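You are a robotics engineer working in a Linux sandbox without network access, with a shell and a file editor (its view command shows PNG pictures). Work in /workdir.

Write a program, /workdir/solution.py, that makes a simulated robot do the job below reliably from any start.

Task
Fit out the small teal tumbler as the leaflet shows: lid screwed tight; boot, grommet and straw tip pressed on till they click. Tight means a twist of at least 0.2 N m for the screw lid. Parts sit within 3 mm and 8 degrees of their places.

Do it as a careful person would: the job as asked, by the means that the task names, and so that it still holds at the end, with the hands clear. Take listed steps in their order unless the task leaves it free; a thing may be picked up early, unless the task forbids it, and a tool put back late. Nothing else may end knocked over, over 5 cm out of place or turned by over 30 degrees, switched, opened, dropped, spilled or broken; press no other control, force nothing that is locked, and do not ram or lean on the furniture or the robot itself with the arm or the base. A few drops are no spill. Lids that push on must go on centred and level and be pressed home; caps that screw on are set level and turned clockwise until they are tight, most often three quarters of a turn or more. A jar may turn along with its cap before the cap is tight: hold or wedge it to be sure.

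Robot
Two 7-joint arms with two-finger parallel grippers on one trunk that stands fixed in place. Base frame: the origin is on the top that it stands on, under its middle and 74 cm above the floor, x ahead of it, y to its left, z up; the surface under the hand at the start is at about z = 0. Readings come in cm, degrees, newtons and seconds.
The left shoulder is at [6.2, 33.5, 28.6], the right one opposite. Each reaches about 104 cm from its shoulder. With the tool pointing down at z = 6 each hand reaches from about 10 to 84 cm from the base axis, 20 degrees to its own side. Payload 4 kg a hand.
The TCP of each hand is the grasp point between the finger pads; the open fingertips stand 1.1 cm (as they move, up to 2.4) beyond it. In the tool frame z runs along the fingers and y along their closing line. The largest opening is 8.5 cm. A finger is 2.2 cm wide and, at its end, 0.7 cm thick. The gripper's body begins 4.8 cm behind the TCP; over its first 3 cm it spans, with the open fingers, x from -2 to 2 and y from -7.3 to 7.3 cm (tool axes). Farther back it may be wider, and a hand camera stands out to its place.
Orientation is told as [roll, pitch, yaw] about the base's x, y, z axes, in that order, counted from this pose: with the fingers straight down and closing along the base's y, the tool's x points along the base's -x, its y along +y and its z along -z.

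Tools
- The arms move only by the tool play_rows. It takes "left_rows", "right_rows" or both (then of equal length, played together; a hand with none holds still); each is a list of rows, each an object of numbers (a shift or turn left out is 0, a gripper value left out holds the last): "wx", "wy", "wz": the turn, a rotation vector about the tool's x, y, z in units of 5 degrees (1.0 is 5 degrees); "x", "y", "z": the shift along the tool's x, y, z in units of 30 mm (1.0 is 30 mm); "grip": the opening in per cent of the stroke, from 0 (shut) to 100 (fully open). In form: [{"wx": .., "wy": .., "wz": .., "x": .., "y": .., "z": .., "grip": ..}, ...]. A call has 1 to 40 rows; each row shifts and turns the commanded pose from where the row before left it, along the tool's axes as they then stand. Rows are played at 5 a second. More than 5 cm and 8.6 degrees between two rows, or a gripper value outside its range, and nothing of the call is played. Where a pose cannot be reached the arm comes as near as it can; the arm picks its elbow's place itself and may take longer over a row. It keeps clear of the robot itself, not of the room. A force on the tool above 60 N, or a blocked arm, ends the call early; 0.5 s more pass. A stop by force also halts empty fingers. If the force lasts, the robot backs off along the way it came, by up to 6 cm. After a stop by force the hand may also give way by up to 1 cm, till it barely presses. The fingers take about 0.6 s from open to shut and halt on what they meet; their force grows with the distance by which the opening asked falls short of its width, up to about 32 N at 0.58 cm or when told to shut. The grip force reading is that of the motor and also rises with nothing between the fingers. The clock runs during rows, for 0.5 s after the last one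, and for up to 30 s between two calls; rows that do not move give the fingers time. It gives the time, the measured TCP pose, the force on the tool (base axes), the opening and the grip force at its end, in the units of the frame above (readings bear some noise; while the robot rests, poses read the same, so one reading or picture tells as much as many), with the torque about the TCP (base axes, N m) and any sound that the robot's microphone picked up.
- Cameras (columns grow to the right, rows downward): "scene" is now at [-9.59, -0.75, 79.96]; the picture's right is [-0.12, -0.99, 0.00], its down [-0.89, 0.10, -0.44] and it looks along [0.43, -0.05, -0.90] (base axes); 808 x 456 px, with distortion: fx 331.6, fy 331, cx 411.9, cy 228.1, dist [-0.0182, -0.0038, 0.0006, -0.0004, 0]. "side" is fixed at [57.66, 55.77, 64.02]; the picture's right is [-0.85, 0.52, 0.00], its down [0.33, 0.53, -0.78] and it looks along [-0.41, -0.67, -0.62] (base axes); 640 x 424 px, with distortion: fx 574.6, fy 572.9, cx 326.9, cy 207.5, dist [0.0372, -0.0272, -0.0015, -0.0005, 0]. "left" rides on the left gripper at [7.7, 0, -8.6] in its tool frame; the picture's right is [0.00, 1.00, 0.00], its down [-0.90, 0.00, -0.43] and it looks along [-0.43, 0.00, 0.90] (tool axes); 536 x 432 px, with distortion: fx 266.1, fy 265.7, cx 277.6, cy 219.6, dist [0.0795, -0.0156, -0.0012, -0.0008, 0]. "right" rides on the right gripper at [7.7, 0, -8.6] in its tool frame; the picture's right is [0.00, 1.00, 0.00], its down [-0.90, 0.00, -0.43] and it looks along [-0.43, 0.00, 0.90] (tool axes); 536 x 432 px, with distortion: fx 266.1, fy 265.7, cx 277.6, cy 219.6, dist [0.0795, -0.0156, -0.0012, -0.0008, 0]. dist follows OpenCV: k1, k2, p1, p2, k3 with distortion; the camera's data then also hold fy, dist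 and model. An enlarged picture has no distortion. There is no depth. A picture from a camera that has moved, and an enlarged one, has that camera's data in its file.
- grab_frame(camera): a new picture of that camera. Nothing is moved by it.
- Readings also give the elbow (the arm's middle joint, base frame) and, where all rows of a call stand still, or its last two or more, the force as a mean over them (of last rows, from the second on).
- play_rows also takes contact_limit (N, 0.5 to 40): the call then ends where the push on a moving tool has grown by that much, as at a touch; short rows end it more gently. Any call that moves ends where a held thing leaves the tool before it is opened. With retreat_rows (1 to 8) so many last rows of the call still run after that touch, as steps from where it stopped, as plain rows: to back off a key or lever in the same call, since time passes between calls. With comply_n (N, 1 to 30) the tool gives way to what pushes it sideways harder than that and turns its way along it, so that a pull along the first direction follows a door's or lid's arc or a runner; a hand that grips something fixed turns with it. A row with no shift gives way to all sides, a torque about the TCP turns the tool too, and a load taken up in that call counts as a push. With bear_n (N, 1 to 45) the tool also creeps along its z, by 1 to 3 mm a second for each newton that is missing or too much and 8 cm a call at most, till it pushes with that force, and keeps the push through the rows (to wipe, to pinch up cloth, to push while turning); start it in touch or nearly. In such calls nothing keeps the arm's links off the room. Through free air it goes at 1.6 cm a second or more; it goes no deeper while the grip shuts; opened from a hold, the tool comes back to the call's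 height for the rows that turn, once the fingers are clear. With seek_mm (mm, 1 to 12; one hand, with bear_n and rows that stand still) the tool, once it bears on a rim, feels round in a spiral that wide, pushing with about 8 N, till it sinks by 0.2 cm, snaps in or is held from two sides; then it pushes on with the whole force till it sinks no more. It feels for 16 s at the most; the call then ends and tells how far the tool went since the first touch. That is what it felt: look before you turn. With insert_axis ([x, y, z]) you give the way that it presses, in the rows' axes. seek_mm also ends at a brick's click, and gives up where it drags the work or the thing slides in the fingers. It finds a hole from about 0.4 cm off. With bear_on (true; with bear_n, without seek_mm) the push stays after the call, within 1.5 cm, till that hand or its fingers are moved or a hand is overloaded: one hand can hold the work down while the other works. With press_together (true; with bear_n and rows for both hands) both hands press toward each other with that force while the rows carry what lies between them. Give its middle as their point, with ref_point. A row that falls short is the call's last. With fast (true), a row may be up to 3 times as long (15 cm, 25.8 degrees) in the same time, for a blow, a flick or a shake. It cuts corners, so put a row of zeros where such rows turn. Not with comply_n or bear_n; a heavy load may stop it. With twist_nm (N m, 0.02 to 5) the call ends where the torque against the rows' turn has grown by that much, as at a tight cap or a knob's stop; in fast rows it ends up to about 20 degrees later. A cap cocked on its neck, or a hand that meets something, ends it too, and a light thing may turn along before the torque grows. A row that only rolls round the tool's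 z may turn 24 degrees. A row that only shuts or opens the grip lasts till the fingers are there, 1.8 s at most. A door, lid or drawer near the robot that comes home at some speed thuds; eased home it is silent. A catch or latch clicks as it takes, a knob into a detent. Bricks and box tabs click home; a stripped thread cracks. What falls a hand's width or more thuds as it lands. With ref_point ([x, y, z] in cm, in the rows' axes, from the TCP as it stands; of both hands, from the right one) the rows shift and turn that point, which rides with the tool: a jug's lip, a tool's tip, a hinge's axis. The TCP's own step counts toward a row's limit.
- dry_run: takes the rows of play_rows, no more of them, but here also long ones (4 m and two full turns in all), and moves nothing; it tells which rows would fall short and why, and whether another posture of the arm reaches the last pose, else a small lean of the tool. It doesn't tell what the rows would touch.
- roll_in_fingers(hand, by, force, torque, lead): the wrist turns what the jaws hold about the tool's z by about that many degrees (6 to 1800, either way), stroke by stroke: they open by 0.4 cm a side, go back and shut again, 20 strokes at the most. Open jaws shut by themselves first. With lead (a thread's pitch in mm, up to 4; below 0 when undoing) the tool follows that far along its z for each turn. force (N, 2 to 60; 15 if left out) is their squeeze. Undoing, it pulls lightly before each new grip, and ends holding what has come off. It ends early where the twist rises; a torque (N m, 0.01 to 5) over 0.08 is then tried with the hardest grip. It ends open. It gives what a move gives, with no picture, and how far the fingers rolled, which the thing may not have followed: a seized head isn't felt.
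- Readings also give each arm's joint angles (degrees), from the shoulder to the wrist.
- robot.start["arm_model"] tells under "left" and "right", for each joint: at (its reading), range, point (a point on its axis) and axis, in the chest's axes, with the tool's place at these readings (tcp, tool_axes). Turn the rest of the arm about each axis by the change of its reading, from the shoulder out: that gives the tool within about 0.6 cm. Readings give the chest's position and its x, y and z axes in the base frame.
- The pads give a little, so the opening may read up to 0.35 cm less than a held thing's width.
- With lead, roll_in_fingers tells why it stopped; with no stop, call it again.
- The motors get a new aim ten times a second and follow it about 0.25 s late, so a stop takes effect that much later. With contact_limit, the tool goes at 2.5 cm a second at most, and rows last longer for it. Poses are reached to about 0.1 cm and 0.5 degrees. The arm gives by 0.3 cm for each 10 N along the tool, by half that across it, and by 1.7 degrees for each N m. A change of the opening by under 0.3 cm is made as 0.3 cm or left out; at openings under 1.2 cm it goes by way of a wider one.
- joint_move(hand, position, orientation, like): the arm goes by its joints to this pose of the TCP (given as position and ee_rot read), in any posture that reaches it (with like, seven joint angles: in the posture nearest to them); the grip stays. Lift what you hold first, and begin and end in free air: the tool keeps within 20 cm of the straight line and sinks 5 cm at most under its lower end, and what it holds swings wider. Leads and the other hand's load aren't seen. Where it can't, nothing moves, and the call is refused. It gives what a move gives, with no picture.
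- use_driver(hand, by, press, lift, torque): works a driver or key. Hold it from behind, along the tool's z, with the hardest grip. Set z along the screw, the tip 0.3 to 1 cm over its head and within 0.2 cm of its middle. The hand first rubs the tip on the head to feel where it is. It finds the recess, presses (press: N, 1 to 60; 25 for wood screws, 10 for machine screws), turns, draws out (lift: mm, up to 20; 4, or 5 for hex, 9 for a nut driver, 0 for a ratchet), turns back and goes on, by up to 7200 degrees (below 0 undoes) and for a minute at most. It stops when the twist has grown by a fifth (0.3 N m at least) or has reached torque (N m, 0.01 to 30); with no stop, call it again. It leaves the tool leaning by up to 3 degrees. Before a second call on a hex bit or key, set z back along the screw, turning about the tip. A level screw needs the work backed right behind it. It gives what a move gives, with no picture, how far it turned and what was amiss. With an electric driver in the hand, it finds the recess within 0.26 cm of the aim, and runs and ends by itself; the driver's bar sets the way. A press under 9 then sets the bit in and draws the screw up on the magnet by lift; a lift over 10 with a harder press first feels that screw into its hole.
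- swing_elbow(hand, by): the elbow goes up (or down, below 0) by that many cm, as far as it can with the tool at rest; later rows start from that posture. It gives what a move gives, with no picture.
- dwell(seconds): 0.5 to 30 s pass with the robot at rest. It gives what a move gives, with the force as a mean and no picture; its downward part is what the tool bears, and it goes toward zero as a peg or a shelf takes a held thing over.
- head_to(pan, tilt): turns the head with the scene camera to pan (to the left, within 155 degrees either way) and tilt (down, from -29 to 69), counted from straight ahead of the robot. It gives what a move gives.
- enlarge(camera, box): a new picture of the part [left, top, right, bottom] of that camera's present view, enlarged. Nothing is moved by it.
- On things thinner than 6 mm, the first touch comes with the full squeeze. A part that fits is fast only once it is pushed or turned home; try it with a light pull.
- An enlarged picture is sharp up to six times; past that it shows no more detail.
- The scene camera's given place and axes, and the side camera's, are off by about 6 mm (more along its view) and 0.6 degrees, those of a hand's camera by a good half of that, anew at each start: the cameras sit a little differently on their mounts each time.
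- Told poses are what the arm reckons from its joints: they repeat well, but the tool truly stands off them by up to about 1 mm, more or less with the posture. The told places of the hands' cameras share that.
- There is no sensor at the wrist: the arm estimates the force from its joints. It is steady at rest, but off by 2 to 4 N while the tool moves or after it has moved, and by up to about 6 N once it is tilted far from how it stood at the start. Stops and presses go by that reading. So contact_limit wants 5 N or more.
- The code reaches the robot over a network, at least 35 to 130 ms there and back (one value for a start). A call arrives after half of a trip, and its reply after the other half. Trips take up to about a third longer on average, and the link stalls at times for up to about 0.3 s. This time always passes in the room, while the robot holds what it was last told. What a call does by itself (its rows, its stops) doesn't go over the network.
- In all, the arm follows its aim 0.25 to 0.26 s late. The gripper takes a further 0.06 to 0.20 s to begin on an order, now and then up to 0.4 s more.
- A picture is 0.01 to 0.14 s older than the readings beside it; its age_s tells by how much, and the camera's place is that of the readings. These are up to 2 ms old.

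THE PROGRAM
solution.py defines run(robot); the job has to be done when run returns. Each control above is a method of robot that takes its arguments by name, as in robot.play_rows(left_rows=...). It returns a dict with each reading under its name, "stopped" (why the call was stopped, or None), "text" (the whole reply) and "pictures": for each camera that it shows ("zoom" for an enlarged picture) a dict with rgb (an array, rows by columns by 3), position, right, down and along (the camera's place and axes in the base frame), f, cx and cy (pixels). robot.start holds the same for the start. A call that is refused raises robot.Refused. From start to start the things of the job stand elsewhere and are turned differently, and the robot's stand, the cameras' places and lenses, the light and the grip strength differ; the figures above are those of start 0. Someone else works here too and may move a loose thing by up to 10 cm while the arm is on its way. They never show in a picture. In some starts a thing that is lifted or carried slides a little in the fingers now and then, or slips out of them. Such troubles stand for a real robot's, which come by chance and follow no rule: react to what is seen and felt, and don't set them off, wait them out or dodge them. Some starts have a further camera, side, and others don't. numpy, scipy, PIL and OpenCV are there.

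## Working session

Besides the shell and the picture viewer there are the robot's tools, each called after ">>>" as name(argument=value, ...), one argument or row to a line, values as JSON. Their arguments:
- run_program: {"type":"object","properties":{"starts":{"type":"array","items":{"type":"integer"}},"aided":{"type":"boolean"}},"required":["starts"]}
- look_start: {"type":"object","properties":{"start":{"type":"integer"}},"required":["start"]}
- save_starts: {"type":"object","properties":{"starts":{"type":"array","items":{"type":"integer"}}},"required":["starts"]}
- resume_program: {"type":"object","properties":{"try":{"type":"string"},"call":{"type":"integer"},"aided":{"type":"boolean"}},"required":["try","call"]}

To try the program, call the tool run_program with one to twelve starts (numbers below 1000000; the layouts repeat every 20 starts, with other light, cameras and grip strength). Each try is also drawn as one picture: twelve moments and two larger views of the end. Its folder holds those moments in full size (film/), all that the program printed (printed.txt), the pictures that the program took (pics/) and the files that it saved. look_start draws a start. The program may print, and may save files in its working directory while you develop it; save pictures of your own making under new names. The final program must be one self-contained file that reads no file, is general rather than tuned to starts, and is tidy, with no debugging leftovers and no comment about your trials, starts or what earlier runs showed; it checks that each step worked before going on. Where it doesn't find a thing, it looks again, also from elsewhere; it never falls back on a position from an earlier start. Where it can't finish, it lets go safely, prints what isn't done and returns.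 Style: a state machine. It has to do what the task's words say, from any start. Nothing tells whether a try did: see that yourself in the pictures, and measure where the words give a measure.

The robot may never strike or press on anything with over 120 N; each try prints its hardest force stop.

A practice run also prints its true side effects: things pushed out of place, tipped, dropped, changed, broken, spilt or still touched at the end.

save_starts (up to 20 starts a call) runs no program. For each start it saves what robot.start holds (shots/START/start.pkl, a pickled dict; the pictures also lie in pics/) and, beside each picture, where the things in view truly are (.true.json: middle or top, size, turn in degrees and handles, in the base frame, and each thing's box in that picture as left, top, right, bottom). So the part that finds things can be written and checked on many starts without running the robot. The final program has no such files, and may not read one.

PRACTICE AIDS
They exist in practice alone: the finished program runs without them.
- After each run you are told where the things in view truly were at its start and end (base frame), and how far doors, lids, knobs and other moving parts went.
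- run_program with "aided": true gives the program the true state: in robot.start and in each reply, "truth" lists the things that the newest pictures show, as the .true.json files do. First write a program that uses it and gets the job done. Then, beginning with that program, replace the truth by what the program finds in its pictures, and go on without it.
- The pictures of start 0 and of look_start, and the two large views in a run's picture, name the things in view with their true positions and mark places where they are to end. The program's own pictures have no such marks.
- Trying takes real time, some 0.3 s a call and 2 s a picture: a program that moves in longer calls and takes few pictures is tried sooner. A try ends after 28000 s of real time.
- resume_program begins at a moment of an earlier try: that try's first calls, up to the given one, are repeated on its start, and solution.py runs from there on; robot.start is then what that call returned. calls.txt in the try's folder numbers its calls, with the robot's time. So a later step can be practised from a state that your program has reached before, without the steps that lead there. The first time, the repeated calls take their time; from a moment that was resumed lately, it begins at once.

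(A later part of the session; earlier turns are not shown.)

```bash
cd /workdir; cat src/70_job.py
```

```text
# --------------------------------------------------------------------------- the job

State = enum.Enum('State', 'PREPARE SURVEY SEARCH NEXT INSPECT PICK HAND_OVER LINE_UP INSERT PRESS '
                           'STRAIGHTEN RUN_DOWN TIGHTEN CHECK LAY_DOWN RECOVER FINISH GIVE_UP END')
HEAD_PANS = (0, 0, 12, -12)
SEARCH_SPOTS = [(24, 0), (24, 22), (24, -22), (42, 0), (42, 24), (42, -24), (28, 42), (28, -42), (14, 14), (14, -14)]
PATIENCE = 12               # troubles with one part before the job is given up
LID_START = 0.45            # how far above its place the lid sits on the thread's start
PECKS = [(0, 0), (.14, 0), (-.14, 0), (0, .14), (0, -.14)]      # tried in turn where a part catches
TWISTS = (0.3, 0.45)        # N m, with a margin over the 0.2 that the lid needs


class Job:
    """The state machine. Each state is a method that returns the next state."""

    def __init__(self, robot):
        self.link, self.room = Link(robot), Room()
        self.arms = [Arm(self.link, side, self.room) for side in SIDES]
        self.arms[0].other, self.arms[1].other = self.arms[::-1]
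        self.state = State.PREPARE
        self.part = self.room.parts[0]      # the part in work ...
        self.arm = self.arms[0]             # ... and the arm that works on it
        self.place = np.eye(4)              # where the lined-up part is to go
        self.entry = 0.                     # how far above that it enters, and ...
        self.mouth = np.zeros(2)            # ... how far aside
        self.pinches = 0
        self.unsure = False                 # has one look shown a fault that a second has to confirm?
        self.clicks = 0                     # clicks heard before this part came near its place
        self.tight = False
        self.troubles = 0
        self.doubts = []

    def run(self):
        while self.state is not State.END:
            for arm in self.arms:
                arm.whim = min(self.troubles, 4.)
            try:
                self.state = getattr(self, self.state.name.lower())()
            except (Trouble, ValueError) as trouble:
                self.complain(trouble)
                self.state = State.RECOVER
            if self.troubles > PATIENCE and self.state not in (State.FINISH, State.END):
                self.state = State.GIVE_UP
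        left = [part.name for part in self.room.parts if not part.fitted]
        print('Not done: ' + ', '.join(left) if left else 'The tumbler is fitted out.')

    def complain(self, trouble):
        print(f'{self.part.name}: {trouble}')
        self.troubles += 1

    # ---- getting to know the table

    def prepare(self):
        for arm in self.arms:
            arm.rest()
        for arm in self.arms:
            arm.calibrate()
        return State.SURVEY

    def survey(self):
        """Finds what is missing with the scene camera."""
        room = self.room
        for arm in self.arms:
            arm.rest()
        self.link.call('head_to', pan=HEAD_PANS[self.troubles % len(HEAD_PANS)], tilt=64)
        scene = Camera(self.link, 'scene')
        whole = scene.look(scene.first_place, [(10, 55, 0), (10, -55, 0), (80, 0, 32)], 6.)
        if not room.fixtures_stand(whole):
            room.find_fixtures(whole)
            room.register(whole)
        scene.error = inv(scene.first_place) @ whole.camera
        half = np.array([(10, 21, 2), (29, -9, 2), (29, 51, 2), (43, 21, 19)])
        views = [scene.look(scene.first_place, half * (1, sign, 1), 6.) for sign in SIDES.values()]
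        boot = room.named['boot']
        if room.fitted() and not room.find_cup(views):
            if room.stack() != [boot]:
                raise Trouble('the tumbler is not seen standing')
            boot.fitted = False
        if room.stack() == [boot]:
            boot.fitted = self.boot_is_ready(slack=1.5)
        taken = room.stack() + [arm.part for arm in self.arms]
        room.survey(views, [part for part in room.parts if part not in taken])
        return State.NEXT

    def lost(self):
        """The parts that have to be found now: the one in work, and tall ones that an arm might hit."""
        held = [arm.part for arm in self.arms]
        return [part for part in self.room.parts
                if part.pose is None and part not in held and (part is self.part or part.top > 10)]

    def search(self):
        """Looks for a lost part from above, all over the table, with the hand cameras."""
        room, part = self.room, self.lost()[0]
        for x, y in SEARCH_SPOTS:
            arm = self.look_down(np.array([x, y, 0.]), (21., 25., 30.))
            fit = room.look_for(part, [arm.look(around(np.array([x, y, 0.]), 14.))], part.rests)
            if fit and fit.merit > 0.45:
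                room.note(part, room.settled(part, fit))
                return State.NEXT
        room.mistakes.clear()
        if part is self.part:
            self.suspect_on_cup()
        raise Trouble(f'the {part.name} is nowhere to be seen')

    def suspect_on_cup(self):
        """Has the part in work looked for on the tumbler, where it may have dropped."""
        if self.room.fitted():
            self.place, self.entry = socket(self.room, self.part)
            self.part.pose, self.room.placed = self.place.copy(), self.part

    def look_down(self, point, heights, part=None):
        arm, joints, tool = plan_look(self.room, self.arms, point, heights, part)
        arm.other.rest()
        arm.travel(joints, tool)
        arm.grip(STROKE)
        return arm

    def next(self):
        left = [part for part in self.room.parts if not part.fitted]
        if not left:
            return State.FINISH
        if left[0] is not self.part:
            self.part, self.troubles, self.pinches, self.doubts = left[0], 0, 0, []
        laden = [arm for arm in self.arms if arm.part]
        if laden:
            self.arm = laden[0]
            return State.LINE_UP if self.arm.part is self.part else State.LAY_DOWN
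        if self.room.placed:
            return State.CHECK
        return State.SEARCH if self.lost() else State.INSPECT

    def inspect(self):
        """Measures from above how the part lies."""
        room, part = self.room, self.part
        middle = part.middle()
        self.arm = arm = self.look_down(np.r_[middle[:2], part.heights(part.pose).max()], (7.5, 11., 16.), part)
        wide = arm.look(around(middle, part.radius + 7))
        room.review(wide, middle, [part])
        for reach in (2. + part.radius / 2, 13.):
            fit = room.look_for(part, [wide], part.rests, (middle, reach), count=8)
            if fit and fit.merit > 0.3 and part.radius < 2.5:
                spot = part.middle(fit.pose)
                fit = room.look_for(part, [arm.look(around(spot, 3.), 6.)], part.rests, (spot, 2.), count=10)
            if fit and fit.merit > 0.42:
                break
        else:
            room.mistakes.append((part, middle))
            part.pose = None
            raise Trouble('it is not where it was seen')
        room.note(part, room.settled(part, fit))
        if norm(part.middle() - middle) > 3:
            self.complain('it lies elsewhere')
            return State.INSPECT
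        if part.name == 'boot' and self.boot_is_ready():
            part.pose, part.fitted = upright(part.pose, 0.), True
            return State.NEXT
        return State.PICK

    def boot_is_ready(self, slack=0.5):
        """Does the boot stand on the table, with room to work all round?"""
        boot = self.room.named['boot']
        x, y, z = spot = boot.pose[:3, 3]
        if between(boot.pose[:3, 2], UP) > 5 or abs(z) > 0.5:
            return False
        here, best = self.room.crowding(np.array([spot, socket(self.room, boot)[0][:3, 3]]), 3., [boot])
        return 15 < x < 42 and abs(y) < 31 and here < best + slack

    # ---- taking a part

    def pick(self):
        room, part = self.room, self.part
        way = plan_pick(room, self.arms, part, self.doubts)
        if way is None:
            raise Trouble('no hand can take it')
        self.doubts.append(way)
        self.arm = arm = way.arm
        arm.other.rest()
        arm.grip(way.grasp.opening)
        arm.travel(way.joints, way.start)
        view = arm.look(around(carry(way.pose, part.hull), 1.))
        slack = (.3, .3, .2, 3., 3., 3.) if room.placed else at_rest(way.pose, .3)
        fit = refit(part, way.pose, [view], slack, room.screens([part]), 2000, 0.3)
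        if fit.merit < 0.4:
            raise Trouble('it has moved')
        tool = fit.pose @ way.grip
        part.pose = fit.pose
        arm.move(tool @ shift(z=-norm(way.start[:3, 3] - tool[:3, 3])))
        arm.move(tool, step=0.5, contact_limit=7)
        arm.take(part, way.grasp, inv(arm.pose) @ fit.pose)
        lift = (self.entry + 3) * UP if room.placed else self.way_out(arm)
        part.pose = room.placed = None
        arm.move(shift(*lift) @ arm.aim, step=0.5, contact_limit=15)
        if not arm.holds():
            raise Trouble('it slipped out of the fingers')
        return State.LINE_UP if way.fits else State.HAND_OVER

    def way_out(self, arm):
        """The lift that keeps the part and the hand farthest from their neighbours."""
        lifts = np.concatenate([[4 * UP], spin(np.tile([1.5, 4.], (8, 1)), np.arange(8) * np.pi / 4)])
        if arm.part.in_holder():
            return lifts[0]
        steps = shift(*np.moveaxis(lifts[:, None] * np.array([.3, .6, 1.])[:, None], -1, 0))
        gaps = gap_to_solids(place_balls(steps @ arm.pose, arm.tool_balls()), self.room.solids([arm.part]))
        return lifts[np.argmax(np.minimum(gaps, 1.).mean(1) + 0.1 * (lifts[:, 0] ** 2 + lifts[:, 1] ** 2 == 0))]

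    def hand_over(self):
        """The other hand takes the part by its top."""
        giver, taker, part = self.arm, self.arm.other, self.part
        giver.see_hold(giver.look(giver.load_points()))
        plan = plan_meeting(self.room, giver, 5.)
        if plan is None:
            return State.LAY_DOWN
        giver.travel(plan.joints[giver], plan.poses[giver])
        taker.grip(plan.way.grasp.opening)
        taker.travel(plan.joints[taker], plan.poses[taker])
        if not giver.holds():
            raise Trouble('it slipped out of the fingers')
        giver.see_hold(taker.look(giver.load_points()), (.25, .25, .25))
        pose = giver.pose @ giver.hold @ plan.way.flip
        taker.move(pose @ plan.way.grip @ shift(z=-3))
        taker.move(pose @ plan.way.grip, step=0.5, contact_limit=8)
        taker.take(part, plan.way.grasp, inv(taker.pose) @ pose)
        self.arm = taker
        giver.let_go()
        giver.back_off(6)
        return State.LINE_UP

    # ---- putting it on

    def line_up(self):
        """Brings the part over its place, and corrects for what the camera shows."""
        room, arm, part = self.room, self.arm, self.part
        arm.other.rest()
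        self.place, self.entry = socket(room, part)
        hover, joints, cost = plan_place(room, arm, part, arm.grasp, arm.hold, self.place, self.entry)
        if not np.isfinite(cost) or between(arm.hold[:3, 2], -UP) > 40:
            return State.HAND_OVER
        self.place = self.place @ turn('z', azimuth((hover @ arm.hold)[:3, 0]))
        self.clicks = self.link.clicks
        arm.travel(joints, hover)
        self.mouth = np.zeros(2)
        for gap in (HOVER, 1.2):
            arm.move(self.tool_over(self.entry + gap))
            if not arm.holds():
                raise Trouble('it slipped out of the fingers')
            mouth = around(self.place[:3, 3] + (self.entry - 0.5) * UP, 3.8)
            whole = gap == HOVER or part.top < 5
            view = arm.look(np.r_[mouth, arm.load_points()] if whole else mouth, 5.)
            if whole:
                arm.see_hold(view)
            if room.fitted():
                self.see_place(view, arm.load(), 0.6 if gap == HOVER else 0.15)
        return State.INSERT

    def tool_over(self, height):
        """The tool's pose that holds the part level at that height over its place."""
        hold = self.arm.hold
        aside = self.mouth * np.clip(height - self.entry + 2, 0, 1)
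        return shift(*aside, height) @ self.place @ inv(levelled(hold, hold[:3, 3], 1.5))

    def see_cup(self, view, screens, slack):
        """Corrects the tumbler's place by a hand camera's view."""
        self.room.move_cup(self.room.cup_shift(view, screens, slack))
        self.place[:2, 3] = self.room.named['boot'].pose[:2, 3]

    def see_lean(self, view, parts, screens):
        """Measures how the straw, with the tip if that is among the parts, leans. Tells whether it is there."""
        axes = shift(*self.room.named['grommet'].middle())
        fit = Fit(figures(parts), np.eye(4), [view], axes,
                  (.02, .02, .01, 3., 3., 0.), screens + self.room.screens(parts)).search().polish()
        for part in parts if fit.score > 0.5 else ():
            part.pose = fit.pose @ part.pose
        return fit.score > 0.3 or fit.shown < 0.1

    def see_place(self, view, screens, slack):
        self.see_cup(view, screens, slack)
        straw = self.room.named['straw']
        if straw.fitted:
            if not self.see_lean(view, [straw], screens):
                raise Trouble('the straw is not where it was')
            self.mouth = carry(straw.pose, straw.top * UP[None])[0, :2] - self.place[:2, 3]

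    def height(self):
        """How far the held part is above its place."""
        return (self.arm.pose @ self.arm.hold)[2, 3] - self.place[2, 3]

    def clicked(self):
        return self.link.clicks > self.clicks

    def insert(self):
        """Lowers the part till it bears, and presses a push fit home."""
        arm, part = self.arm, self.part
        first_touch = LID_START if part.name == 'lid' else 0.5 if part.click is not None else 0.
        for offset in PECKS:
            peck = shift(*arm.aim[:2, :2] @ offset)
            aside = peck @ arm.poise(peck @ self.tool_over(self.entry + 0.4 + part.slant / 20), arm.hold[:3, 3])
            if part.slant:
                self.hook_over(aside)
            for height, step in ((self.entry - 1., 0.2), (first_touch + 0.7, 0.5), (-0.5, 0.2)):
                if not 0 <= height < 0.6 and height < self.height() and arm.feel(aside @ self.tool_over(height), step):
                    break
            if not arm.holds():
                raise Trouble('it slipped out of the fingers')
            if self.height() < first_touch + 0.35 and part.click is not None:
                self.push(arm, 24.)
            if self.clicked() or self.height() < (first_touch + 0.35 if part.click is None else 0.3):
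                break
        else:
            raise Trouble('it does not go in')
        part.pose = shift(*self.mouth * (part.name == 'tip'), first_touch * (not self.clicked())) @ self.place
        self.room.placed = part if part.name != 'boot' else None
        arm.let_go()
        arm.glide(shift(z=max(4., self.entry + 2) if part.top < 10 else 4.) @ arm.aim, step=1.)
        self.troubles += not self.room.placed
        return State.CHECK if self.room.placed else State.INSPECT

    def hook_over(self, aside):
        """Brings a ring down over the neck with one side low, so that it cannot catch on the rim."""
        for height, ahead in ((0.8, 0.25), (0.05, 0.25), (0., -0.12), (-0.55, -0.12)):
            tool = aside @ self.tool_over(self.entry + height)
            ring = frame((tool @ self.arm.hold)[:3, 3], UP, tool[:3, 0])
            if self.arm.feel(ring @ shift(ahead) @ turn('y', self.part.slant) @ inv(ring) @ tool, 0.25):
                return

    def push(self, arm, most):
        """Presses down in small steps till the click comes."""
        for _ in range(14):
            if self.clicked() or arm.reading('force')[2] > most:
                break
            arm.glide(shift(z=-0.12) @ arm.aim)

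    def press(self):
        """Presses a push fit home with the fingertips on its top."""
        arm, part = self.arm, self.part
        opening = max(0., 2 * part.click - PAD_THICKNESS)
        tools = shift(*part.pose[:3, 3]) @ shift(z=part.top + fingertip(opening)) @ turn('z', SPINS) @ HANG
        runs = shift(z=[2., -1.]) @ tools[:, None]
        index, joints, _ = best_way(arm, runs, 0 * SPINS, self.room.solids(self.room.fitted() + [part]), 1 / 50)
        if index is None:
            raise Trouble('no hand can press it')
        arm.other.rest()
        arm.grip(opening)
        arm.travel(joints, runs[index, 0])
        arm.glide(runs[index, 1], step=0.2, contact_limit=6)
        self.push(arm, 36.)
        arm.move(runs[index, 0])
        if not self.clicked():
            raise Trouble('it does not click')
        part.pose = shift(*part.pose[:2, 3], self.place[2, 3])
        return State.CHECK

    def check(self):
        """Looks whether the part sits as it should."""
        room, part = self.room, self.part
        top = max(part.heights(part.pose).max(), self.place[2, 3] + self.entry)
        self.arm = arm = self.look_down(np.r_[part.pose[:2, 3], top], (5., 8., 12.), part)
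        view = arm.look(around(np.r_[part.pose[:2, 3], top - 2], 7. if part.name == 'handle' else 4.5))
        self.see_cup(view, part.figure(), 0.4)
        stem = {'straw': [part], 'tip': [room.named['straw'], part]}.get(part.name)
        if stem:
            self.see_lean(view, stem, [])
        if part.name in ('straw', 'daisy'):
            self.see_handle()
        if not (self.clicked() and part.click is not None):
            pose = room.look_on_cup(part, view)
            fault = 'it is not seen in its place' if pose is None else self.fault(pose)
            self.unsure = bool(fault) and not self.unsure
            if fault:
                self.complain(fault)
            if self.unsure:
                return State.CHECK
            part.pose = pose
            if pose is None:
                room.placed = None
                return State.SURVEY
            if fault:
                return State.PICK
        if part.click is not None and not self.clicked():
            return State.PRESS
        if part.name == 'lid' and not self.tight:
            return State.RUN_DOWN if part.pose[2, 3] > self.place[2, 3] + 0.2 else State.TIGHTEN
        part.pose = shift(z=self.place[2, 3] - part.pose[2, 3]) @ part.pose
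        if not stem:
            part.pose = upright(shift(*self.place[:3, 3] - part.pose[:3, 3]) @ part.pose, self.place[2, 3])
        elif self.pinches < 3 and between(stem[0].pose[:3, 2], UP) > (2.2 if self.pinches or part is stem[0] else 0):
            return State.STRAIGHTEN
        part.fitted, room.placed = True, None
        return State.NEXT

    def fault(self, pose):
        """What is wrong, if anything, with the part sitting on the tumbler in that pose."""
        part, offset = self.part, pose[:3, 3] - self.place[:3, 3]
        home = self.tight if part.name == 'lid' else part.click is None
        if between(pose[:3, 2], UP) > 7.5:
            return 'it sits askew'
        if offset[2] > (0.28 if home else 0.8):
            return 'it sits too high'
        if norm(offset[:2]) > {'straw': 2., 'tip': 0.7}.get(part.name, 0.28):
            return 'it sits off centre'
        if part.name == 'daisy' and abs(wrap(azimuth((inv(self.room.named['handle'].pose) @ pose)[:3, 0]), 60)) > 5:
            return 'no petal points along the handle'
        return None

    def straighten(self):
        """Stands the straw upright by two pinches, crosswise and centred on the tumbler's axis."""
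        room, arm, part = self.room, self.arm, self.part
        self.pinches += 1
        height = (17.9 if part.name == 'tip' else 15.6) + fingertip(1.)
        tools = shift(*self.place[:2, 3], height) @ turn('z', SPINS) @ HANG
        runs = tools[:, None] @ np.array([shift(z=-5.), np.eye(4), turn('z', 90)])
        index, joints, _ = best_way(arm, runs, 0 * SPINS, room.solids(room.fitted() + [part]), 1 / 50)
        if index is None:
            raise Trouble('no hand can stand the straw upright')
        arm.other.rest()
        arm.grip(4.)
        arm.travel(joints, runs[index, 0])
        seen = []
        for tool in runs[index, 1:]:
            arm.move(shift(z=0.6) @ tool, step=1.)
            self.see_cup(arm.look(around(room.named['grommet'].middle(), 4.)), part.figure(), 0.15)
            seen.append(complex(*self.place[:2, 3]))
        axis = (seen[1] + 1j * seen[0]) / (1 + 1j)      # the camera's error has turned with the hand
        for tool in runs[index, :0:-1]:
            tool[:2, 3] = axis.real, axis.imag
            arm.poise(tool, 1.5 * UP)
            arm.grip(0)
            arm.grip(4.)
        arm.back_off(5)
        for piece in (room.named['straw'], part):
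            piece.pose = shift(*self.place[:2, 3], self.place[2, 3] + piece.seat - part.seat)
        return State.CHECK

    # ---- the lid

    def run_down(self):
        """Screws the lid down; the tumbler turns along at the end."""
        for _ in range(2):
            self.turn_lid(STROKE_ANGLE)
        self.see_handle()
        return State.TIGHTEN

    def turn_lid(self, sweep):
        """Turns the lid clockwise in one stroke of the wrist, bearing on it."""
        lid = self.part
        way = plan_turn(self.room, self.arms, sweep)
        if way is None:
            raise Trouble('no hand can turn it')
        arm, joints, start = way
        self.arm = arm
        arm.other.rest()
        arm.grip(lid.grasps[0].opening)
        arm.travel(joints, start)
        self.onto_lid(arm)
        arm.take(lid, lid.grasps[0], inv(arm.pose) @ lid.pose)
        arm.play([{'wz': 2.}] * int(sweep / 10), bear_n=8)
        arm.aim = arm.pose
        lid.pose = shift(z=max(-LID_START / 2, self.place[2, 3] - lid.pose[2, 3])) @ lid.pose
        arm.let_go()
        arm.back_off(3.5)

    def onto_lid(self, arm):
        """Looks at the lid from just above it and comes down round it."""
        lid = self.part
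        fit = refit(lid, lid.pose, [arm.look(around(lid.middle(), 4.))], (.4, .4, .05, .5, .5, 0.), tries=2000)
        if fit.merit < 0.35:
            raise Trouble('the tumbler is not where it was')
        self.room.move_cup(shift(*fit.step[:2]))
        goal = arm.aim @ shift(z=3.5)
        goal[:2, 3] = lid.pose[:2, 3]
        arm.move(goal @ shift(z=-2.5))
        arm.move(goal, step=0.5, contact_limit=7)

    def see_handle(self):
        """Finds where the handle points, as it may have turned."""
        room, handle = self.room, self.room.named['handle']
        top = max(part.heights(part.pose).max() for part in room.stack())
        for _ in range(3):
            arm = self.look_down(np.r_[handle.pose[:2, 3], top], (5., 8., 12.), handle)
            view = arm.look(around(handle.pose[:3, 3] - 2 * UP, 7.5))
            aside = room.cup_shift(view, self.part.figure(), 0.4)
            pose = aim_bow(handle, aside @ handle.pose, view, room.screens([handle]))
            if pose is not None:
                handle.pose = shift(*handle.pose[:3, 3]) @ turn('z', azimuth(pose[:3, 0]))
                return
            handle.pose = handle.pose @ turn('z', 120)
        raise Trouble('the handle is not in sight')

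    def tighten(self):
        """One hand steadies the tumbler while the other twists the lid tight."""
        room, lid, sweep = self.room, self.part, 48.
        plan = plan_tightening(room, self.arms, sweep)
        if plan is None:
            self.complain('the handle is in the way of a steadying hand')
            self.turn_lid(70.)
            self.see_handle()
            return State.TIGHTEN
        holder, turner = plan.holder, plan.holder.other
        turner.rest()
        holder.grip(7.8)
        holder.travel(plan.clasp_joints, plan.clasp[0])
        turner.grip(lid.grasps[0].opening)
        turner.travel(plan.twist_joints, plan.twist[0])
        before = lid.pose[:3, 3]
        self.onto_lid(turner)
        clasp = shift(*lid.pose[:3, 3] - before) @ plan.clasp
        holder.move(clasp[0])
        holder.move(clasp[-1], step=0.5, contact_limit=8)
        if abs(holder.grip(0) - 5.7) > 0.5:
            raise Trouble('the steadying hand missed the tumbler')
        start = turner.aim
        for _ in range(12):
            turner.take(lid, lid.grasps[0], inv(turner.pose) @ lid.pose)
            self.tight = bool(turner.play([{'wz': 0.4}] * int(sweep / 2 - 6), twist_nm=TWISTS[0])['stopped'])
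            if self.tight:
                turner.play([{'wz': 0.4}] * 6, twist_nm=TWISTS[1])
            turner.aim = turner.pose
            turner.let_go()
            if self.tight:
                break
            turner.move(start)
        holder.grip(7.8)
        holder.back_off(7)
        turner.back_off(4)
        turner.rest()
        holder.rest()
        if not self.tight:
            raise Trouble('it does not get tight')
        lid.pose = shift(*lid.pose[:2, 3], self.place[2, 3])
        return State.CHECK

    # ---- when something has gone wrong

    def lay_down(self):
        self.troubles += 1
        self.put_down(self.arm)
        return State.NEXT

    def put_down(self, arm):
        """Puts the held part down at a free place."""
        arm.other.rest()
        joints, (above, down) = plan_lay(self.room, arm)
        arm.travel(joints, above)
        arm.feel(down, 0.25)
        arm.part.pose = arm.pose @ arm.hold
        arm.let_go()
        arm.back_off(5)

    def recover(self):
        """Frees the hands, so that the table can be looked at afresh."""
        room = self.room
        for arm in self.arms:
            arm.aim = arm.pose
            if arm.part and not arm.holds() and not room.placed:
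                arm.part.pose = None
                if room.fitted() and norm((arm.pose @ arm.hold - room.named['boot'].pose)[:2, 3]) < 2.5:
                    self.suspect_on_cup()
            if room.placed or not (arm.part and arm.holds()):
                arm.part = None
                arm.grip(max(arm.opening + 1.8, 3.))
        for arm in sorted(self.arms, key=lambda arm: arm.part is not None):
            arm.retreat()
        return State.SURVEY if all(arm.camera for arm in self.arms) else State.PREPARE

    def give_up(self):
        """Puts down whatever the hands hold."""
        for arm in self.arms * 3:
            with contextlib.suppress(Trouble):
                self.recover()
                if arm.part:
                    self.put_down(arm)
        return State.FINISH

    def finish(self):
        for arm in self.arms * 2:
            with contextlib.suppress(Trouble):
                arm.rest()
        return State.END


def run(robot):
    Job(robot).run()
```

```bash
cd /workdir; cat src/42_things.py src/44_find.py src/46_room.py
```

```text
# --------------------------------------------------------------------------- the things of the job

BOARD_TOP = 1.8


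class Thing:
    """Something to look for, in a frame whose z points up when it stands as it should.

    colour is that of the first body. rests lists the ways it may lie, as (tilt, roll). It looks the
    same after a turn of period degrees about z; None means that it is round."""

    def __init__(self, name, colour, bodies, solids, rests=((0, 0),), period=None, stand=None):
        self.name, self.colour, self.bodies, self.shell = name, colour, bodies, solids
        self.rests, self.period = rests, period
        self.stand = stand              # its height when it sits in its holder on a board
        self.hull = np.concatenate([body.outline(eye, 0.3)[:, :3] for body in bodies for eye in 99 * np.eye(3)])
        self.centre = (self.hull.min(0) + self.hull.max(0)) / 2
        self.radius = norm(self.hull - self.centre, axis=1).max()
        self.skin = bodies[0].skin(self.radius / 12 if colour == 'dark' else min(self.radius / 6, 0.4))
        self.pose = None

    def middle(self, pose=None):
        return carry(self.pose if pose is None else pose, self.centre[None])[0]

    def heights(self, pose):
        return carry(pose, self.hull)[:, 2]

    def solids(self):
        return moved(self.shell, self.pose)

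    def figure(self):
        return moved(self.bodies, self.pose)

    def attitudes(self, rests, step=14.):
        """Its orientations in those rests, turned every way about the vertical."""
        for tilt, roll in rests:
            sweep = 360 * abs(np.sin(np.radians(tilt))) if self.period is None else 360
            span = self.period if self.period and tilt % 180 == 0 else 360
            for heading in np.linspace(0, span, max(1, round(sweep * span / 360 / step)), endpoint=False):
                yield turn('z', heading) @ turn('y', tilt) @ turn('z', roll)


def figures(things):
    return [body for thing in things for body in thing.figure()]


class Grasp:
    """Ways to take a part across its axis.

    The fingertips go reach cm past the axis point at the given height, or past a point that lies ahead
    of it along the pads, or aside from it along the closing line. The tool comes down the axis, or leans
    by one of the tilts about its closing line. With the tilts among fits, it can put the part in its place."""

    def __init__(self, width, height, reach, tilts, fits=(), spins=range(0, 360, 15), ahead=0., aside=0.,
                 margin=1.6, cost=0.):
        self.width, self.opening, self.by_wall = width, min(width + margin, STROKE), aside > 0
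        choices = spins, sorted({sign * tilt for tilt in tilts for sign in (1, -1)}), sorted({-ahead, 0., ahead})
        spin_angle, tilt, ahead = (values.ravel() for values in np.meshgrid(*choices))
        self.tools = (turn('z', spin_angle) @ shift(0, aside, height) @ turn('y', tilt) @ HANG
                      @ shift(ahead, 0, reach - fingertip(width)))
        self.fits = np.isin(np.abs(tilt), fits)
        self.costs = cost + self.fits * (tilt / 25) ** 2 + 3 * np.abs(ahead)


class Part(Thing):
    """A thing that goes onto the tumbler, with its origin at the height seat."""

    def __init__(self, *description, seat, grasps, click=None, slant=0., reversible=False, soft=False, **more):
        super().__init__(*description, **more)
        self.seat, self.grasps = seat, grasps
        self.click = click              # for a push fit: the radius at which to press on its top
        self.slant = slant              # at which it is hooked over the neck
        self.reversible = reversible    # may it go on either way up?
        self.soft = soft                # does it squash in the grip?
        self.top = self.hull[:, 2].max()
        self.fitted = False
        self.balls = np.concatenate([cover(solid) for solid in self.shell])

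    def ways_up(self):
        """The changes of its frame that leave it looking the same and fit to go on."""
        return [np.eye(4)] + [shift(z=self.top) @ turn('x', 180)] * self.reversible

    def in_holder(self):
        level = self.stand and abs(self.pose[2, 2]) > 0.98
        return bool(level) and abs(self.middle()[2] - self.centre[2] - self.stand) < 0.4


def cover(solid):
    """Balls that roughly fill a cylinder."""
    radius, half = solid.half
    size = min(radius, half)
    ring = spin(np.tile([radius - size, 0.], (10, 1)), np.arange(10) * np.pi / 5)[:10 if radius > half else 1]
    levels = np.linspace(size - half, half - size, int((half - size) / size * 1.5) + 1 + (half > size))
    centres = carry(solid.pose, np.concatenate([ring + level * UP for level in levels]))
    return np.column_stack([centres, np.full(len(centres), size)])


def lying(*tilts):
    return [(tilt, 0) for tilt in tilts]


def make_parts():
    """The parts in the leaflet's order."""
    across_ring = (-30, -15, 0, 15, 30, 150, 165, 180, 195, 210)
    across_petals = range(0, 360, 60)
    petal = Lathe((0, .09), (.47, .09), (.62, .24), (.62, .86), (.47, 1.01), (0, 1.01))
    petals = [petal.moved(turn('z', angle) @ shift(1.32)) for angle in across_petals]
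    return [
        Part('boot', 'purple',
             [Lathe((0, 0), (3.15, 0), (3.27, .12), (3.27, 2.55), (3.07, 2.55), (2.95, 2.43), (2.95, .4), (0, .4))],
             [rod(3.25, 0, 2.6)], rests=lying(0, 180, 25, 90), seat=0., soft=True,
             grasps=[Grasp(6.4, 1.5, .6, (0, 20, 180), fits=(0, 20)), Grasp(6.4, 1.3, .6, (90,), cost=1)]),
        Part('tumbler', 'teal',
             [Lathe((0, 0), (2.7, 0), (2.9, .2), (2.9, 10.6), (0, 10.6)),
              Lathe((2.25, 10.6), (2.56, 10.6), (2.56, 12.58), (2.44, 12.7), (2.25, 12.7))],
             [rod(2.88, 0, 10.7), rod(2.58, 10.7, 12.7)], rests=lying(90, 0, 180), seat=.4, click=2.4,
             grasps=[Grasp(5.15, 11.7, .8, (0,), fits=(0,), margin=2.2), Grasp(5.7, 1.2, .8, (180,), margin=2.)]
             + [Grasp(5.7, height, reach, (70, 90, 110), cost=abs(height - 6) / 2 + (1 - reach))
                for height in (3, 4.5, 6, 7.5) for reach in (1., .5)]),
        Part('handle', 'purple',
             [Lathe((2.74, 0), (3.12, 0), (3.12, .68), (2.64, .68), (2.64, .1))]
             + tube(.39, (3.1, 0, .34), (4.8, 0, .34), (5.47, 0, -.3), (5.47, 0, -4.15), (4.69, 0, -5.75)),
             [rod(3.12, 0, .65), rod(.4, -5.9, .7, 5.4), rod(.7, -.05, .7, 4.1)],
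             rests=[(180, 0), (-37, 0), (90, 60), (90, -60)], period=360, stand=8.6, seat=11.1, slant=8.,
             grasps=[Grasp(6.2, .33, .65, (0, 20, 40, 160, 180), fits=(0, 20), spins=across_ring, margin=1.5),
                     Grasp(6.2, .33, .15, range(0, 181, 15), margin=1.3, cost=1),
                     Grasp(.7, .33, .15, (0, 20, 40, 140, 160, 180), aside=2.8, cost=4)]),
        Part('seal', 'white',
             [Lathe((1.79, 0), (2., 0), (2.15, .15), (2.15, .62), (2.59, .62), (2.59, .85), (1.79, .85))],
             [rod(2.58, 0, .85)], rests=lying(0, 180, 25, 155), stand=2.52, seat=12.5,
             grasps=[Grasp(1.1, .6, .22, (0, 15, 30), fits=(0, 15), aside=2., margin=1.4),
                     Grasp(1.1, .45, .25, (150, 165, 180), aside=2., margin=1.4)]),
        Part('lid', 'purple',
             [Lathe((2.62, 0), (2.98, 0), (2.98, 1.78), (2.86, 1.9), (.81, 1.9), (.71, 1.8), (.71, 1.5), (2.62, 1.5))],
             [rod(2.95, 0, 1.9)], rests=lying(0, 30, 180, 150, 90), seat=11.9,
             grasps=[Grasp(5.85, 1.1, .5, (0, 15, 30, 60, 90, 120, 150, 180), fits=(0, 15, 30)),
                     Grasp(5.85, 1.3, .2, (0, 15, 30), fits=(0, 15, 30), cost=1)]),
        Part('grommet', 'white',
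             [Lathe((.43, 0), (.54, 0), (.64, .1), (.64, .61), (1.1, .61), (1.1, 1.43), (1., 1.53), (.63, 1.53),
                    (.43, 1.33))],
             [rod(1.08, .6, 1.53), rod(.63, 0, .6)], rests=lying(0, 51, 180, 90, 130), stand=1.2, seat=13.2,
             click=.85, soft=True,
             grasps=[Grasp(2.1, 1.1, .3, (0, 15), fits=(0, 15), ahead=.45, margin=1.4),
                     Grasp(2.1, 1.1, .1, (0, 15, 30), fits=(0, 15, 30), ahead=.45, margin=1.2, cost=.7),
                     Grasp(1.25, .3, .25, (150, 165, 180), ahead=.4, margin=1.4),
                     Grasp(2.1, 1.05, .35, range(45, 181, 15), ahead=.55, margin=1.2, cost=1)]),
        Part('straw', 'pink',
             [Lathe((.29, 0), (.33, 0), (.4, .07), (.4, 17.73), (.33, 17.8), (.29, 17.8))],
             [rod(.4, 0, 17.8)], rests=lying(90, 78), stand=.2, seat=1.2, reversible=True,
             grasps=[Grasp(.8, 16.3, .9, (0,), fits=(0,), margin=1.8)]
             + [Grasp(.8, height, .25, (70, 90, 110), cost=abs(height - 11) / 6) for height in (2, 5, 8, 11, 13)]),
        Part('daisy', 'white',
             petals + [Lathe((.57, 0), (.84, 0), (.9, .06), (.9, 1.04), (.84, 1.1), (.57, 1.1), (.45, .98), (.45, .12))],
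             [rod(1.85, 0, 1.1)], rests=[(0, 0), (30, 0), (30, 30), (90, 30)], period=60, stand=2.6, seat=14.7,
             reversible=True,
             grasps=[Grasp(3.5, .55, .6, (0, 20), fits=(0, 20), spins=across_petals),
                     Grasp(3.5, .55, .35, (0, 20, 45, 90), fits=(0, 20), spins=across_petals, cost=.7)]),
        Part('tip', 'yellow',
             [Lathe((.42, 0), (.65, 0), (.65, 1.), (.52, 2.62), (.27, 2.62), (.27, 1.), (.42, 1.))],
             [rod(.65, 0, 2.62)], rests=lying(0, 90, 180), stand=2.6, seat=18., click=0.,
             grasps=[Grasp(1.27, 1.3, .5, (0, 20), fits=(0, 20)),
                     Grasp(1.2, 1.8, .25, (0,), fits=(0,), cost=1),
                     Grasp(1.3, .1, .45, (90,)), Grasp(1.3, .5, .3, (120, 135, 160, 180)),
                     Grasp(1.25, 1.2, .3, range(45, 136, 15), ahead=.6, margin=1.2, cost=2)]),
    ]


def make_fixtures():
    """The things that stay where they are: two boards, the handle's post and the leaflet."""
    boards = [Thing('board', 'dark', [Block(width / 2, 11., BOARD_TOP / 2).moved(shift(z=BOARD_TOP / 2))],
                    [Solid(shift(z=BOARD_TOP / 2), (width / 2, 11., BOARD_TOP / 2))], period=180)
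              for width in (19., 18.)]
    post = Thing('post', 'wood', [drum(2.9, 0, 6.8), drum(2.3, 6.8, 7.3)], [rod(2.9, 0, 7.3)])
    sheet = turn('y', 32.) @ shift(z=15.5)
    leaflet = Thing('leaflet', 'white', [Block(14.85, 21., .1).moved(sheet @ shift(z=.8) @ turn('y', -90))],
                    [Solid(sheet @ shift(5.), (5., 21., 15.5))], period=360)
    return boards, post, leaflet


# --------------------------------------------------------------------------- finding

def slide(view, thing, poses, allowed):
    """Slides the thing's outline, in each of the poses, over the view.

    allowed(points, pose) tells where its middle may be. Yields scores with the best poses."""
    likeness = view.likeness(thing.colour)
    size = thing.radius * view.scale(view.at_height(view.size / 2, BOARD_TOP))
    blur = np.clip(0.06 * size, 1.5, 7.)
    stride, border = int(blur + 0.5), int(1.6 * size) + 1
    layers = np.concatenate([np.maximum(0, 1 - view.edge_distance / (3 * blur)), likeness[None]], dtype=np.float32)
    layers = np.pad(layers, ((0, 0), (border, border), (border, border)))
    strides = np.array([1, layers.shape[2]])
    likely = (cv2.blur(likeness, (border, border)) > 0.02) & (view.edge_distance.min(0) < 0.8 * size)
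    pixels = stride * np.argwhere(likely[::stride, ::stride])[:, ::-1]
    cells = (pixels // (0.15 * view.focal)) @ [1, 1000]
    sample = thing.skin[::len(thing.skin) // 60 + 1]

    def gather(anchors, offsets, layer):
        offsets = np.clip(np.round(offsets), -border, border).astype(int) + border
        return layers.ravel()[(anchors @ strides)[:, None] + offsets @ strides + layer * layers[0].size]

    for pose in poses:
        centre = thing.middle(pose)
        spots = view.at_height(pixels, centre[2])
        free = allowed(spots, pose)
        for cell in np.unique(cells[free]):
            here = np.flatnonzero(free & (cells == cell))
            middle = spots[here].mean(0)
            placed = shift(*middle - centre) @ pose
            bodies, origin = moved(thing.bodies, placed), view.project(middle)
            _, outline, across, weight = view.outline(bodies, thing.radius / 5)
            some = slice(None, None, len(outline) // 50 + 1)
            edges = gather(pixels[here], outline[some] - origin, sector(across[some]))
            skin = carry(placed, sample)
            tint = gather(pixels[here], view.project(skin[in_sight(skin, view.eye, bodies)]) - origin, BINS)
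            score = edges @ weight[some] / weight[some].sum() * (0.4 + 0.6 * tint.sum(1) / max(tint.shape[1], 1))
            yield score.max(), shift(*spots[here[np.argmax(score)]] - centre) @ pose


def colouring(view, thing, pose, screens):
    """The share of the thing's visible surface that has its colour."""
    skin = carry(pose, thing.skin)
    skin = skin[view.shows(skin, moved(thing.bodies, pose) + screens)]
    return view.lookup(view.likeness(thing.colour), view.project(skin)).sum() / max(len(skin), 1)


def refit(thing, pose, views, slack, screens=(), tries=1000, enough=0.6):
    """Fits a thing near the pose, with slack in the base's axes.

    The fit's merit tells how well it matches; it is lower unless enough of the thing shows."""
    axes = shift(*thing.middle(pose))
    fit = Fit(thing.bodies, pose, views, axes, slack, screens).search(tries).polish()
    tint = np.mean([colouring(view, thing, fit.pose, fit.screens) for view in views])
    fit.merit = fit.score * (0.5 + 0.5 * tint) * min(1., fit.shown / enough)
    return fit


def find(thing, views, poses, allowed, slacks, screens=(), count=4):
    """The best few fits of a thing in the views, best first."""
    guesses = [(score, pose, view) for view in views for score, pose in slide(view, thing, poses, allowed)]
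    kept = []
    for _, pose, view in sorted(guesses, key=lambda guess: -guess[0]):
        if len(kept) < count and not any(alike(thing, pose, other) for other, _ in kept):
            kept.append((pose, view))
    fits = [refit(thing, pose, [view], slack, screens) for pose, view in kept for slack in slacks]
    return sorted(fits, key=lambda fit: -fit.merit * fit.support ** 0.5)


def aim_bow(handle, pose, view, screens):
    """The handle's pose, turned about its ring to where the view shows its bow; None if it shows none."""
    bow, screens = handle.bodies[1:], screens + moved(handle.bodies[:1], pose)
    skin, purple = np.concatenate([body.skin(0.3) for body in bow]), view.likeness('purple')

    def tint(turned):
        points = carry(turned, skin)
        points = points[view.shows(points, screens + moved(bow, turned))]
        return view.lookup(purple, view.project(points)).sum() / (len(points) + 15)

    poses = sorted(pose @ turn('z', np.arange(0., 360., 6.)), key=tint)[-14:]
    fits = [Fit(bow, turned, [view], pose, (.03, .03, .03, .5, .5, 3.), screens).search(200).polish()
            for turned in poses]
    best = max(fits, key=lambda fit: fit.score * tint(fit.pose) * min(fit.shown, 0.5))
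    return best.pose if best.score * tint(best.pose) > 0.2 and best.shown > 0.2 else None


def alike(thing, a, b):
    apart = thing.middle(a) - thing.middle(b)
    close = norm(apart) < max(1.5, thing.radius / 2) and abs(apart[2]) < 1.2
    turned = thing.period and abs(wrap(azimuth((inv(a) @ b)[:3, 0]), thing.period)) > 35
    return close and between(a[:3, 2], b[:3, 2]) < 22 and not turned


# --------------------------------------------------------------------------- what is where

ROUGH = (.5, .5, .3, 8., 8., 8.)        # slack of a fit after a search, and ...
LEVEL = (.4, .4, .3, .4, .4, 8.)        # ... of one whose thing lies level


class Room:
    """All that the robot knows of the table."""

    def __init__(self):
        self.parts = make_parts()
        self.named = {part.name: part for part in self.parts}
        self.boards, self.post, self.leaflet = make_fixtures()
        self.fixtures = self.boards + [self.post, self.leaflet]
        self.holders = {}               # pegs and rails, by the part that was seen on them
        self.mistakes = []              # (part, place) where a closer look showed nothing
        self.placed = None              # a part on the tumbler that is not yet found to sit right

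    def known(self, but=()):
        return [thing for thing in self.fixtures + self.parts if thing.pose is not None and thing not in but]

    def fitted(self):
        return [part for part in self.parts if part.fitted]

    def stack(self):
        return [part for part in self.parts if part.fitted or part is self.placed]

    def solids(self, but=()):
        bounds = [Solid(shift(0, 72, 50), (100, 10, 50)), Solid(shift(76, 0, 50), (10, 100, 50))]
        holders = [solid for part, solid in self.holders.items() if part not in but]
        return bounds + holders + [solid for thing in self.known(but) for solid in thing.solids()]

    def screens(self, but=()):
        return figures(thing for thing in self.known(but) if thing is not self.leaflet)

    @staticmethod
    def trunk(side=None):
        """The robot's own stand, head post and shoulders, without the shoulder on that side."""
        return ([Solid(shift(-1, 0, 6), (9, 3, 6)), rod(5, 0, 6),
                 rod(2.5, 0, 72).moved(shift(z=11) @ turn('y', -11))]
                + [rod(6, 0, 35, 6, 33 * sign) for name, sign in SIDES.items() if name != side])

    def off_boards(self, points):
        """How far the points lie outside the boards, seen from above; below 0 over one."""
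        flat = [Solid(board.pose, (*board.shell[0].half[:2], 999)) for board in self.boards]
        return np.min([solid.distance(points) for solid in flat], 0)

    def on_table(self, points):
        """Which points lie within the arms' range and not under the leaflet."""
        sheet = (points - self.leaflet.pose[:3, 3]) @ self.leaflet.pose[:3, :3]
        hidden = (sheet[:, 0] > 1 + 0.6 * points[:, 2]) & (np.abs(sheet[:, 1]) < 23)
        return (points[:, 0] > 6) & (points[:, 0] < 58) & (np.abs(points[:, 1]) < 52) & ~hidden

    # ---- the furniture

    def fixtures_stand(self, view):
        """Is the furniture known, and does the scene camera show the boards where they were?"""
        if any(thing.pose is None for thing in self.fixtures):
            return False
        self.register(view)
        return all(refit(board, board.pose, [view], (.5, .5, .1, .3, .3, 1.5), self.screens([board])).score > 0.4
                   for board in self.boards)

    def find_fixtures(self, view):
        """Looks for the boards, the post and the leaflet in a view of the whole table."""
        def in_range(points, pose):
            return (points[:, 0] > 8) & (points[:, 0] < 80) & (np.abs(points[:, 1]) < 52)

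        def clear_of_boards(points, pose):
            taken = [board.pose[:2, 3] for board in self.boards if board.pose is not None]
            return in_range(points, pose) & np.all([norm(points[:, :2] - at, axis=1) > 16 for at in taken], 0)

        for least in (0.3, 0.4):
            for thing in self.fixtures:
                thing.pose = None
            for board in self.boards:
                self._place(board, view, list(board.attitudes(board.rests, 8.)), clear_of_boards, least)
            self.register(view)
        self._place(self.leaflet, view, turn('z', np.arange(-36., 37., 6.)), in_range, 0.4)
        self._place(self.post, view, [shift(z=BOARD_TOP)], lambda points, pose: self.off_boards(points) < 0, 0.15)

    def _place(self, thing, view, poses, allowed, least):
        fits = find(thing, [view], poses, allowed, [(1., 1., .1, .3, .3, 5.)], count=3)
        if not fits or fits[0].merit < least:
            raise Trouble(f'the {thing.name} is not in sight')
        thing.pose = upright(fits[0].pose, poses[0][2, 3])

    def register(self, view):
        """Corrects the scene camera's place by the things whose places are known."""
        fit = Fit(self.screens(), np.eye(4), [view], view.camera, (.6, .6, 1.5, .4, .4, .4)).search().polish()
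        view.camera = inv(fit.pose) @ view.camera

    def review(self, view, centre, but):
        """Corrects the places of the things around a point by a hand camera's view."""
        for thing in self.known(but + self.stack()):
            if min(solid.distance(centre) for solid in thing.solids()) < 12:
                fit = refit(thing, thing.pose, [view], (.9, .9, .02, .1, .1, 1.5), self.screens([thing]))
                if fit.score > 0.55 and fit.shown > 0.2:
                    change = fit.pose @ inv(thing.pose)
                    thing.pose = fit.pose
                    if thing in self.holders:
                        self.holders[thing] = self.holders[thing].moved(change)

    def crowding(self, points, radius, but):
        """How unfit places on the table are for a thing that needs that much room; 0 is good."""
        gaps = [solid.distance(points + height * UP) - wanted for solid in self.solids(but) + self.trunk()
                for height, wanted in ((1.5, radius), (8., radius + 4))]
        gaps += [norm(points - part.middle(), axis=-1) - radius - 8 for part in self.known(but + self.fixtures)
                 if part.heights(part.pose).min() < 0.6]
        return np.maximum(0, -np.min(gaps, 0))

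    def free_spot(self, radius, but, near=(26., 0.)):
        """The place on the table, near the given one, with most room for a thing."""
        points = np.array([(x, y, 0.) for x in range(17, 42) for y in range(-30, 31)])
        return points[np.argmin(self.crowding(points, radius, but) + norm(points[:, :2] - near, axis=1) / 15)]

    # ---- the tumbler with what is on it

    def cup(self, parts):
        """The parts up to the grommet as one thing."""
        parts = parts[1:2] + parts[:1] + parts[2:6]
        pose = shift(*self.named['boot'].pose[:3, 3])
        cup = Thing('tumbler', parts[0].colour, moved(figures(parts), inv(pose)), [],
                    period=360 if self.named['handle'] in parts else None)
        cup.pose = pose
        return cup

    def move_cup(self, change):
        for part in self.stack():
            part.pose = change @ part.pose

    def cup_shift(self, view, screens, slack):
        """How far from its known place a hand camera shows the tumbler, going by its round parts."""
        round_parts = [part for part in self.fitted()[:6] if part.period is None]
        cup = self.cup(round_parts)
        axes = shift(*cup.pose[:2, 3], min(cup.heights(cup.pose).max(), 14.))
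        screens = screens + figures(part for part in self.fitted() if part not in round_parts)
        fit = Fit(cup.bodies, cup.pose, [view], axes, (slack, slack, .01, .03, .03, 0.), screens).search().polish()
        if fit.score < 0.38 and fit.shown > 0.2:
            raise Trouble('the tumbler is not where it was')
        return shift(*fit.step[:2] * (fit.score > 0.45))

    def find_cup(self, views):
        """Looks for the tumbler anywhere in the views. Tells whether it is there."""
        cup = self.cup(self.stack())
        fits = find(cup, views, self.resting(cup, cup.rests), lambda points, pose: self.may_lie(cup, points, pose),
                    [LEVEL], self.screens(self.parts), count=6)
        if not fits or fits[0].merit < 0.3:
            return False
        level = BOARD_TOP * (self.off_boards(fits[0].pose[:3, 3]) < 0)
        self.move_cup(upright(fits[0].pose, level) @ inv(cup.pose))
        return True

    def look_on_cup(self, part, view):
        """The part's pose on the tumbler: where it is thought to be, or any way up on the top; else None."""
        least, screens = 0.52 if part.name in ('seal', 'lid') else 0.35, self.screens([part])   # these resemble the neck
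        close, loose = (refit(part, part.pose, [view], slack, screens, 2000, 0.25)
                        for slack in ((.03, .03, .3, .5, .5, 10.), (.4, .4, .4, 8., 8., 10.)))
        fit = loose if loose.merit > close.merit + 0.1 else close
        if fit.merit > least + 0.12:
            return fit.pose
        x, y, base = self.named['boot'].pose[:3, 3]
        top = max(other.heights(other.pose).max() for other in self.fitted()[:6])
        poses = [shift(z=base + part.seat + 0.4) @ pose for pose in part.attitudes(lying(0, 20))]
        poses += [shift(z=top - 0.4 - part.heights(pose).min()) @ pose for pose in part.attitudes(part.rests)]
        wide = find(part, [view], poses, lambda points, pose: norm(points[:, :2] - (x, y), axis=1) < 4,
                    [ROUGH], screens, count=8)
        if wide and wide[0].merit > max(fit.merit + 0.15, 0.55):
            return wide[0].pose
        return fit.pose if fit.merit > least else None

    # ---- the loose parts

    def may_lie(self, thing, points, pose):
        """At which points the thing may be, at the height of that pose."""
        off = self.off_boards(points)
        return self.on_table(points) & (off < 1.5 if thing.heights(pose).min() > 0.1 else off > -1.5)

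    def resting(self, part, rests):
        """The part's poses, at the origin, on the table, on a board and in its holder."""
        poses = [shift(z=part.stand) @ pose for pose in part.attitudes(lying(0))] if part.stand else []
        for pose in part.attitudes(rests):
            poses += [shift(z=level - part.heights(pose).min()) @ pose for level in (0, BOARD_TOP)]
        return poses

    def look_for(self, part, views, rests, near=None, count=4):
        """The best fit of a loose part, if any; near limits the search to (point, distance)."""
        def allowed(points, pose):
            free = self.may_lie(part, points, pose)
            if near:
                return free & (norm(points[:, :2] - near[0][:2], axis=1) < near[1])
            for other in self.known(self.fixtures + [part]):
                if other.colour == part.colour:
                    free &= norm(points - other.middle(), axis=1) > min(part.radius, other.radius)
            for place in (place for mistaken, place in self.mistakes if mistaken is part):
                free &= norm(points[:, :2] - place[:2], axis=1) > 2
            return free

        screens = self.screens([part])
        fits = find(part, views, self.resting(part, rests), allowed, [LEVEL, ROUGH], screens, count)
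        if fits and part.name == 'handle':
            pose = aim_bow(part, fits[0].pose, fits[0].views[0], screens)
            if pose is not None:
                return refit(part, pose, fits[0].views, (.1, .1, .1, 1., 1., 1.), screens)
        return fits[0] if fits else None

    def survey(self, views, parts):
        """Looks for these parts on the whole table: first as they usually lie, then any way up.

        A part that does not show is taken to be hidden where it was last seen."""
        last_seen = {part: part.pose for part in parts}
        for part in parts:
            part.pose = None
        for count, least in ((1, 0.55), (None, 0.3)):
            fits = {part: self.look_for(part, views, part.rests[:count], count=3) for part in parts if part.pose is None}
            for part in sorted((p for p in fits if fits[p]), key=lambda p: -fits[p].merit):
                middle = part.middle(fits[part].pose)
                if any(other.colour == part.colour and norm(other.middle() - middle) < 2.5 for other in self.known()):
                    fits[part] = self.look_for(part, views, part.rests[:count], count=3)
                if fits[part] and fits[part].merit > least:
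                    self.note(part, self.settled(part, fits[part]))
        for part in parts:
            part.pose = last_seen[part] if part.pose is None else part.pose

    def settled(self, part, fit):
        """The pose, along the fit's line of sight, in which the part best rests on something."""
        middle = part.middle(fit.pose)
        pose, sight = levelled(fit.pose, middle, 6.), middle - fit.views[0].eye
        off, on_end = self.off_boards(middle), abs(pose[2, 2]) > 0.999
        levels = {BOARD_TOP: off < 1.5, 0.: off > -min(part.radius, 1.5)}
        if on_end and part.stand:
            levels = {**(levels if (0, 0) in part.rests else {}), part.stand: off < 0}
        choices = [(fit.merit - 0.08, fit.pose)]
        for level in (level for level, possible in levels.items() if possible):
            rise = level - part.heights(pose).min()
            rested = refit(part, shift(*sight * rise / sight[2]) @ pose, fit.views, at_rest(pose, .15), fit.screens, 500)
            choices.append((rested.merit + 0.08 * (level == part.stand), rested.pose))
        return max(choices, key=lambda choice: choice[0])[1]

    def note(self, part, pose):
        """Keeps a loose part's pose, and the holder that it shows to be there."""
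        part.pose = pose
        if part.in_holder() and BOARD_TOP < part.stand < 4:
            self.holders[part] = rod(min(part.radius, 2.), 0, part.stand + 0.8, *pose[:2, 3])


def levelled(pose, pivot, limit=4.):
    """The pose, set exactly on end or on its side if it nearly is."""
    error = wrap(between(pose[:3, 2], UP), 90.)
    correction = np.radians(error) * unit(np.cross(pose[:3, 2], UP)) * (abs(error) < limit)
    return nudge(np.r_[pivot, correction]) @ shift(*-pivot) @ pose


def at_rest(pose, play):
    """The slack of a fit whose thing rests at the pose's height."""
    tilt = 0.03 if abs(wrap(between(pose[:3, 2], UP), 90.)) < 0.5 else 2.
    return play, play, 0.01, tilt, tilt, 2.


def upright(pose, height):
    """The level pose at that height that is nearest to the given one."""
    return shift(*pose[:2, 3], height) @ turn('z', azimuth(pose[:3, 0]))
```

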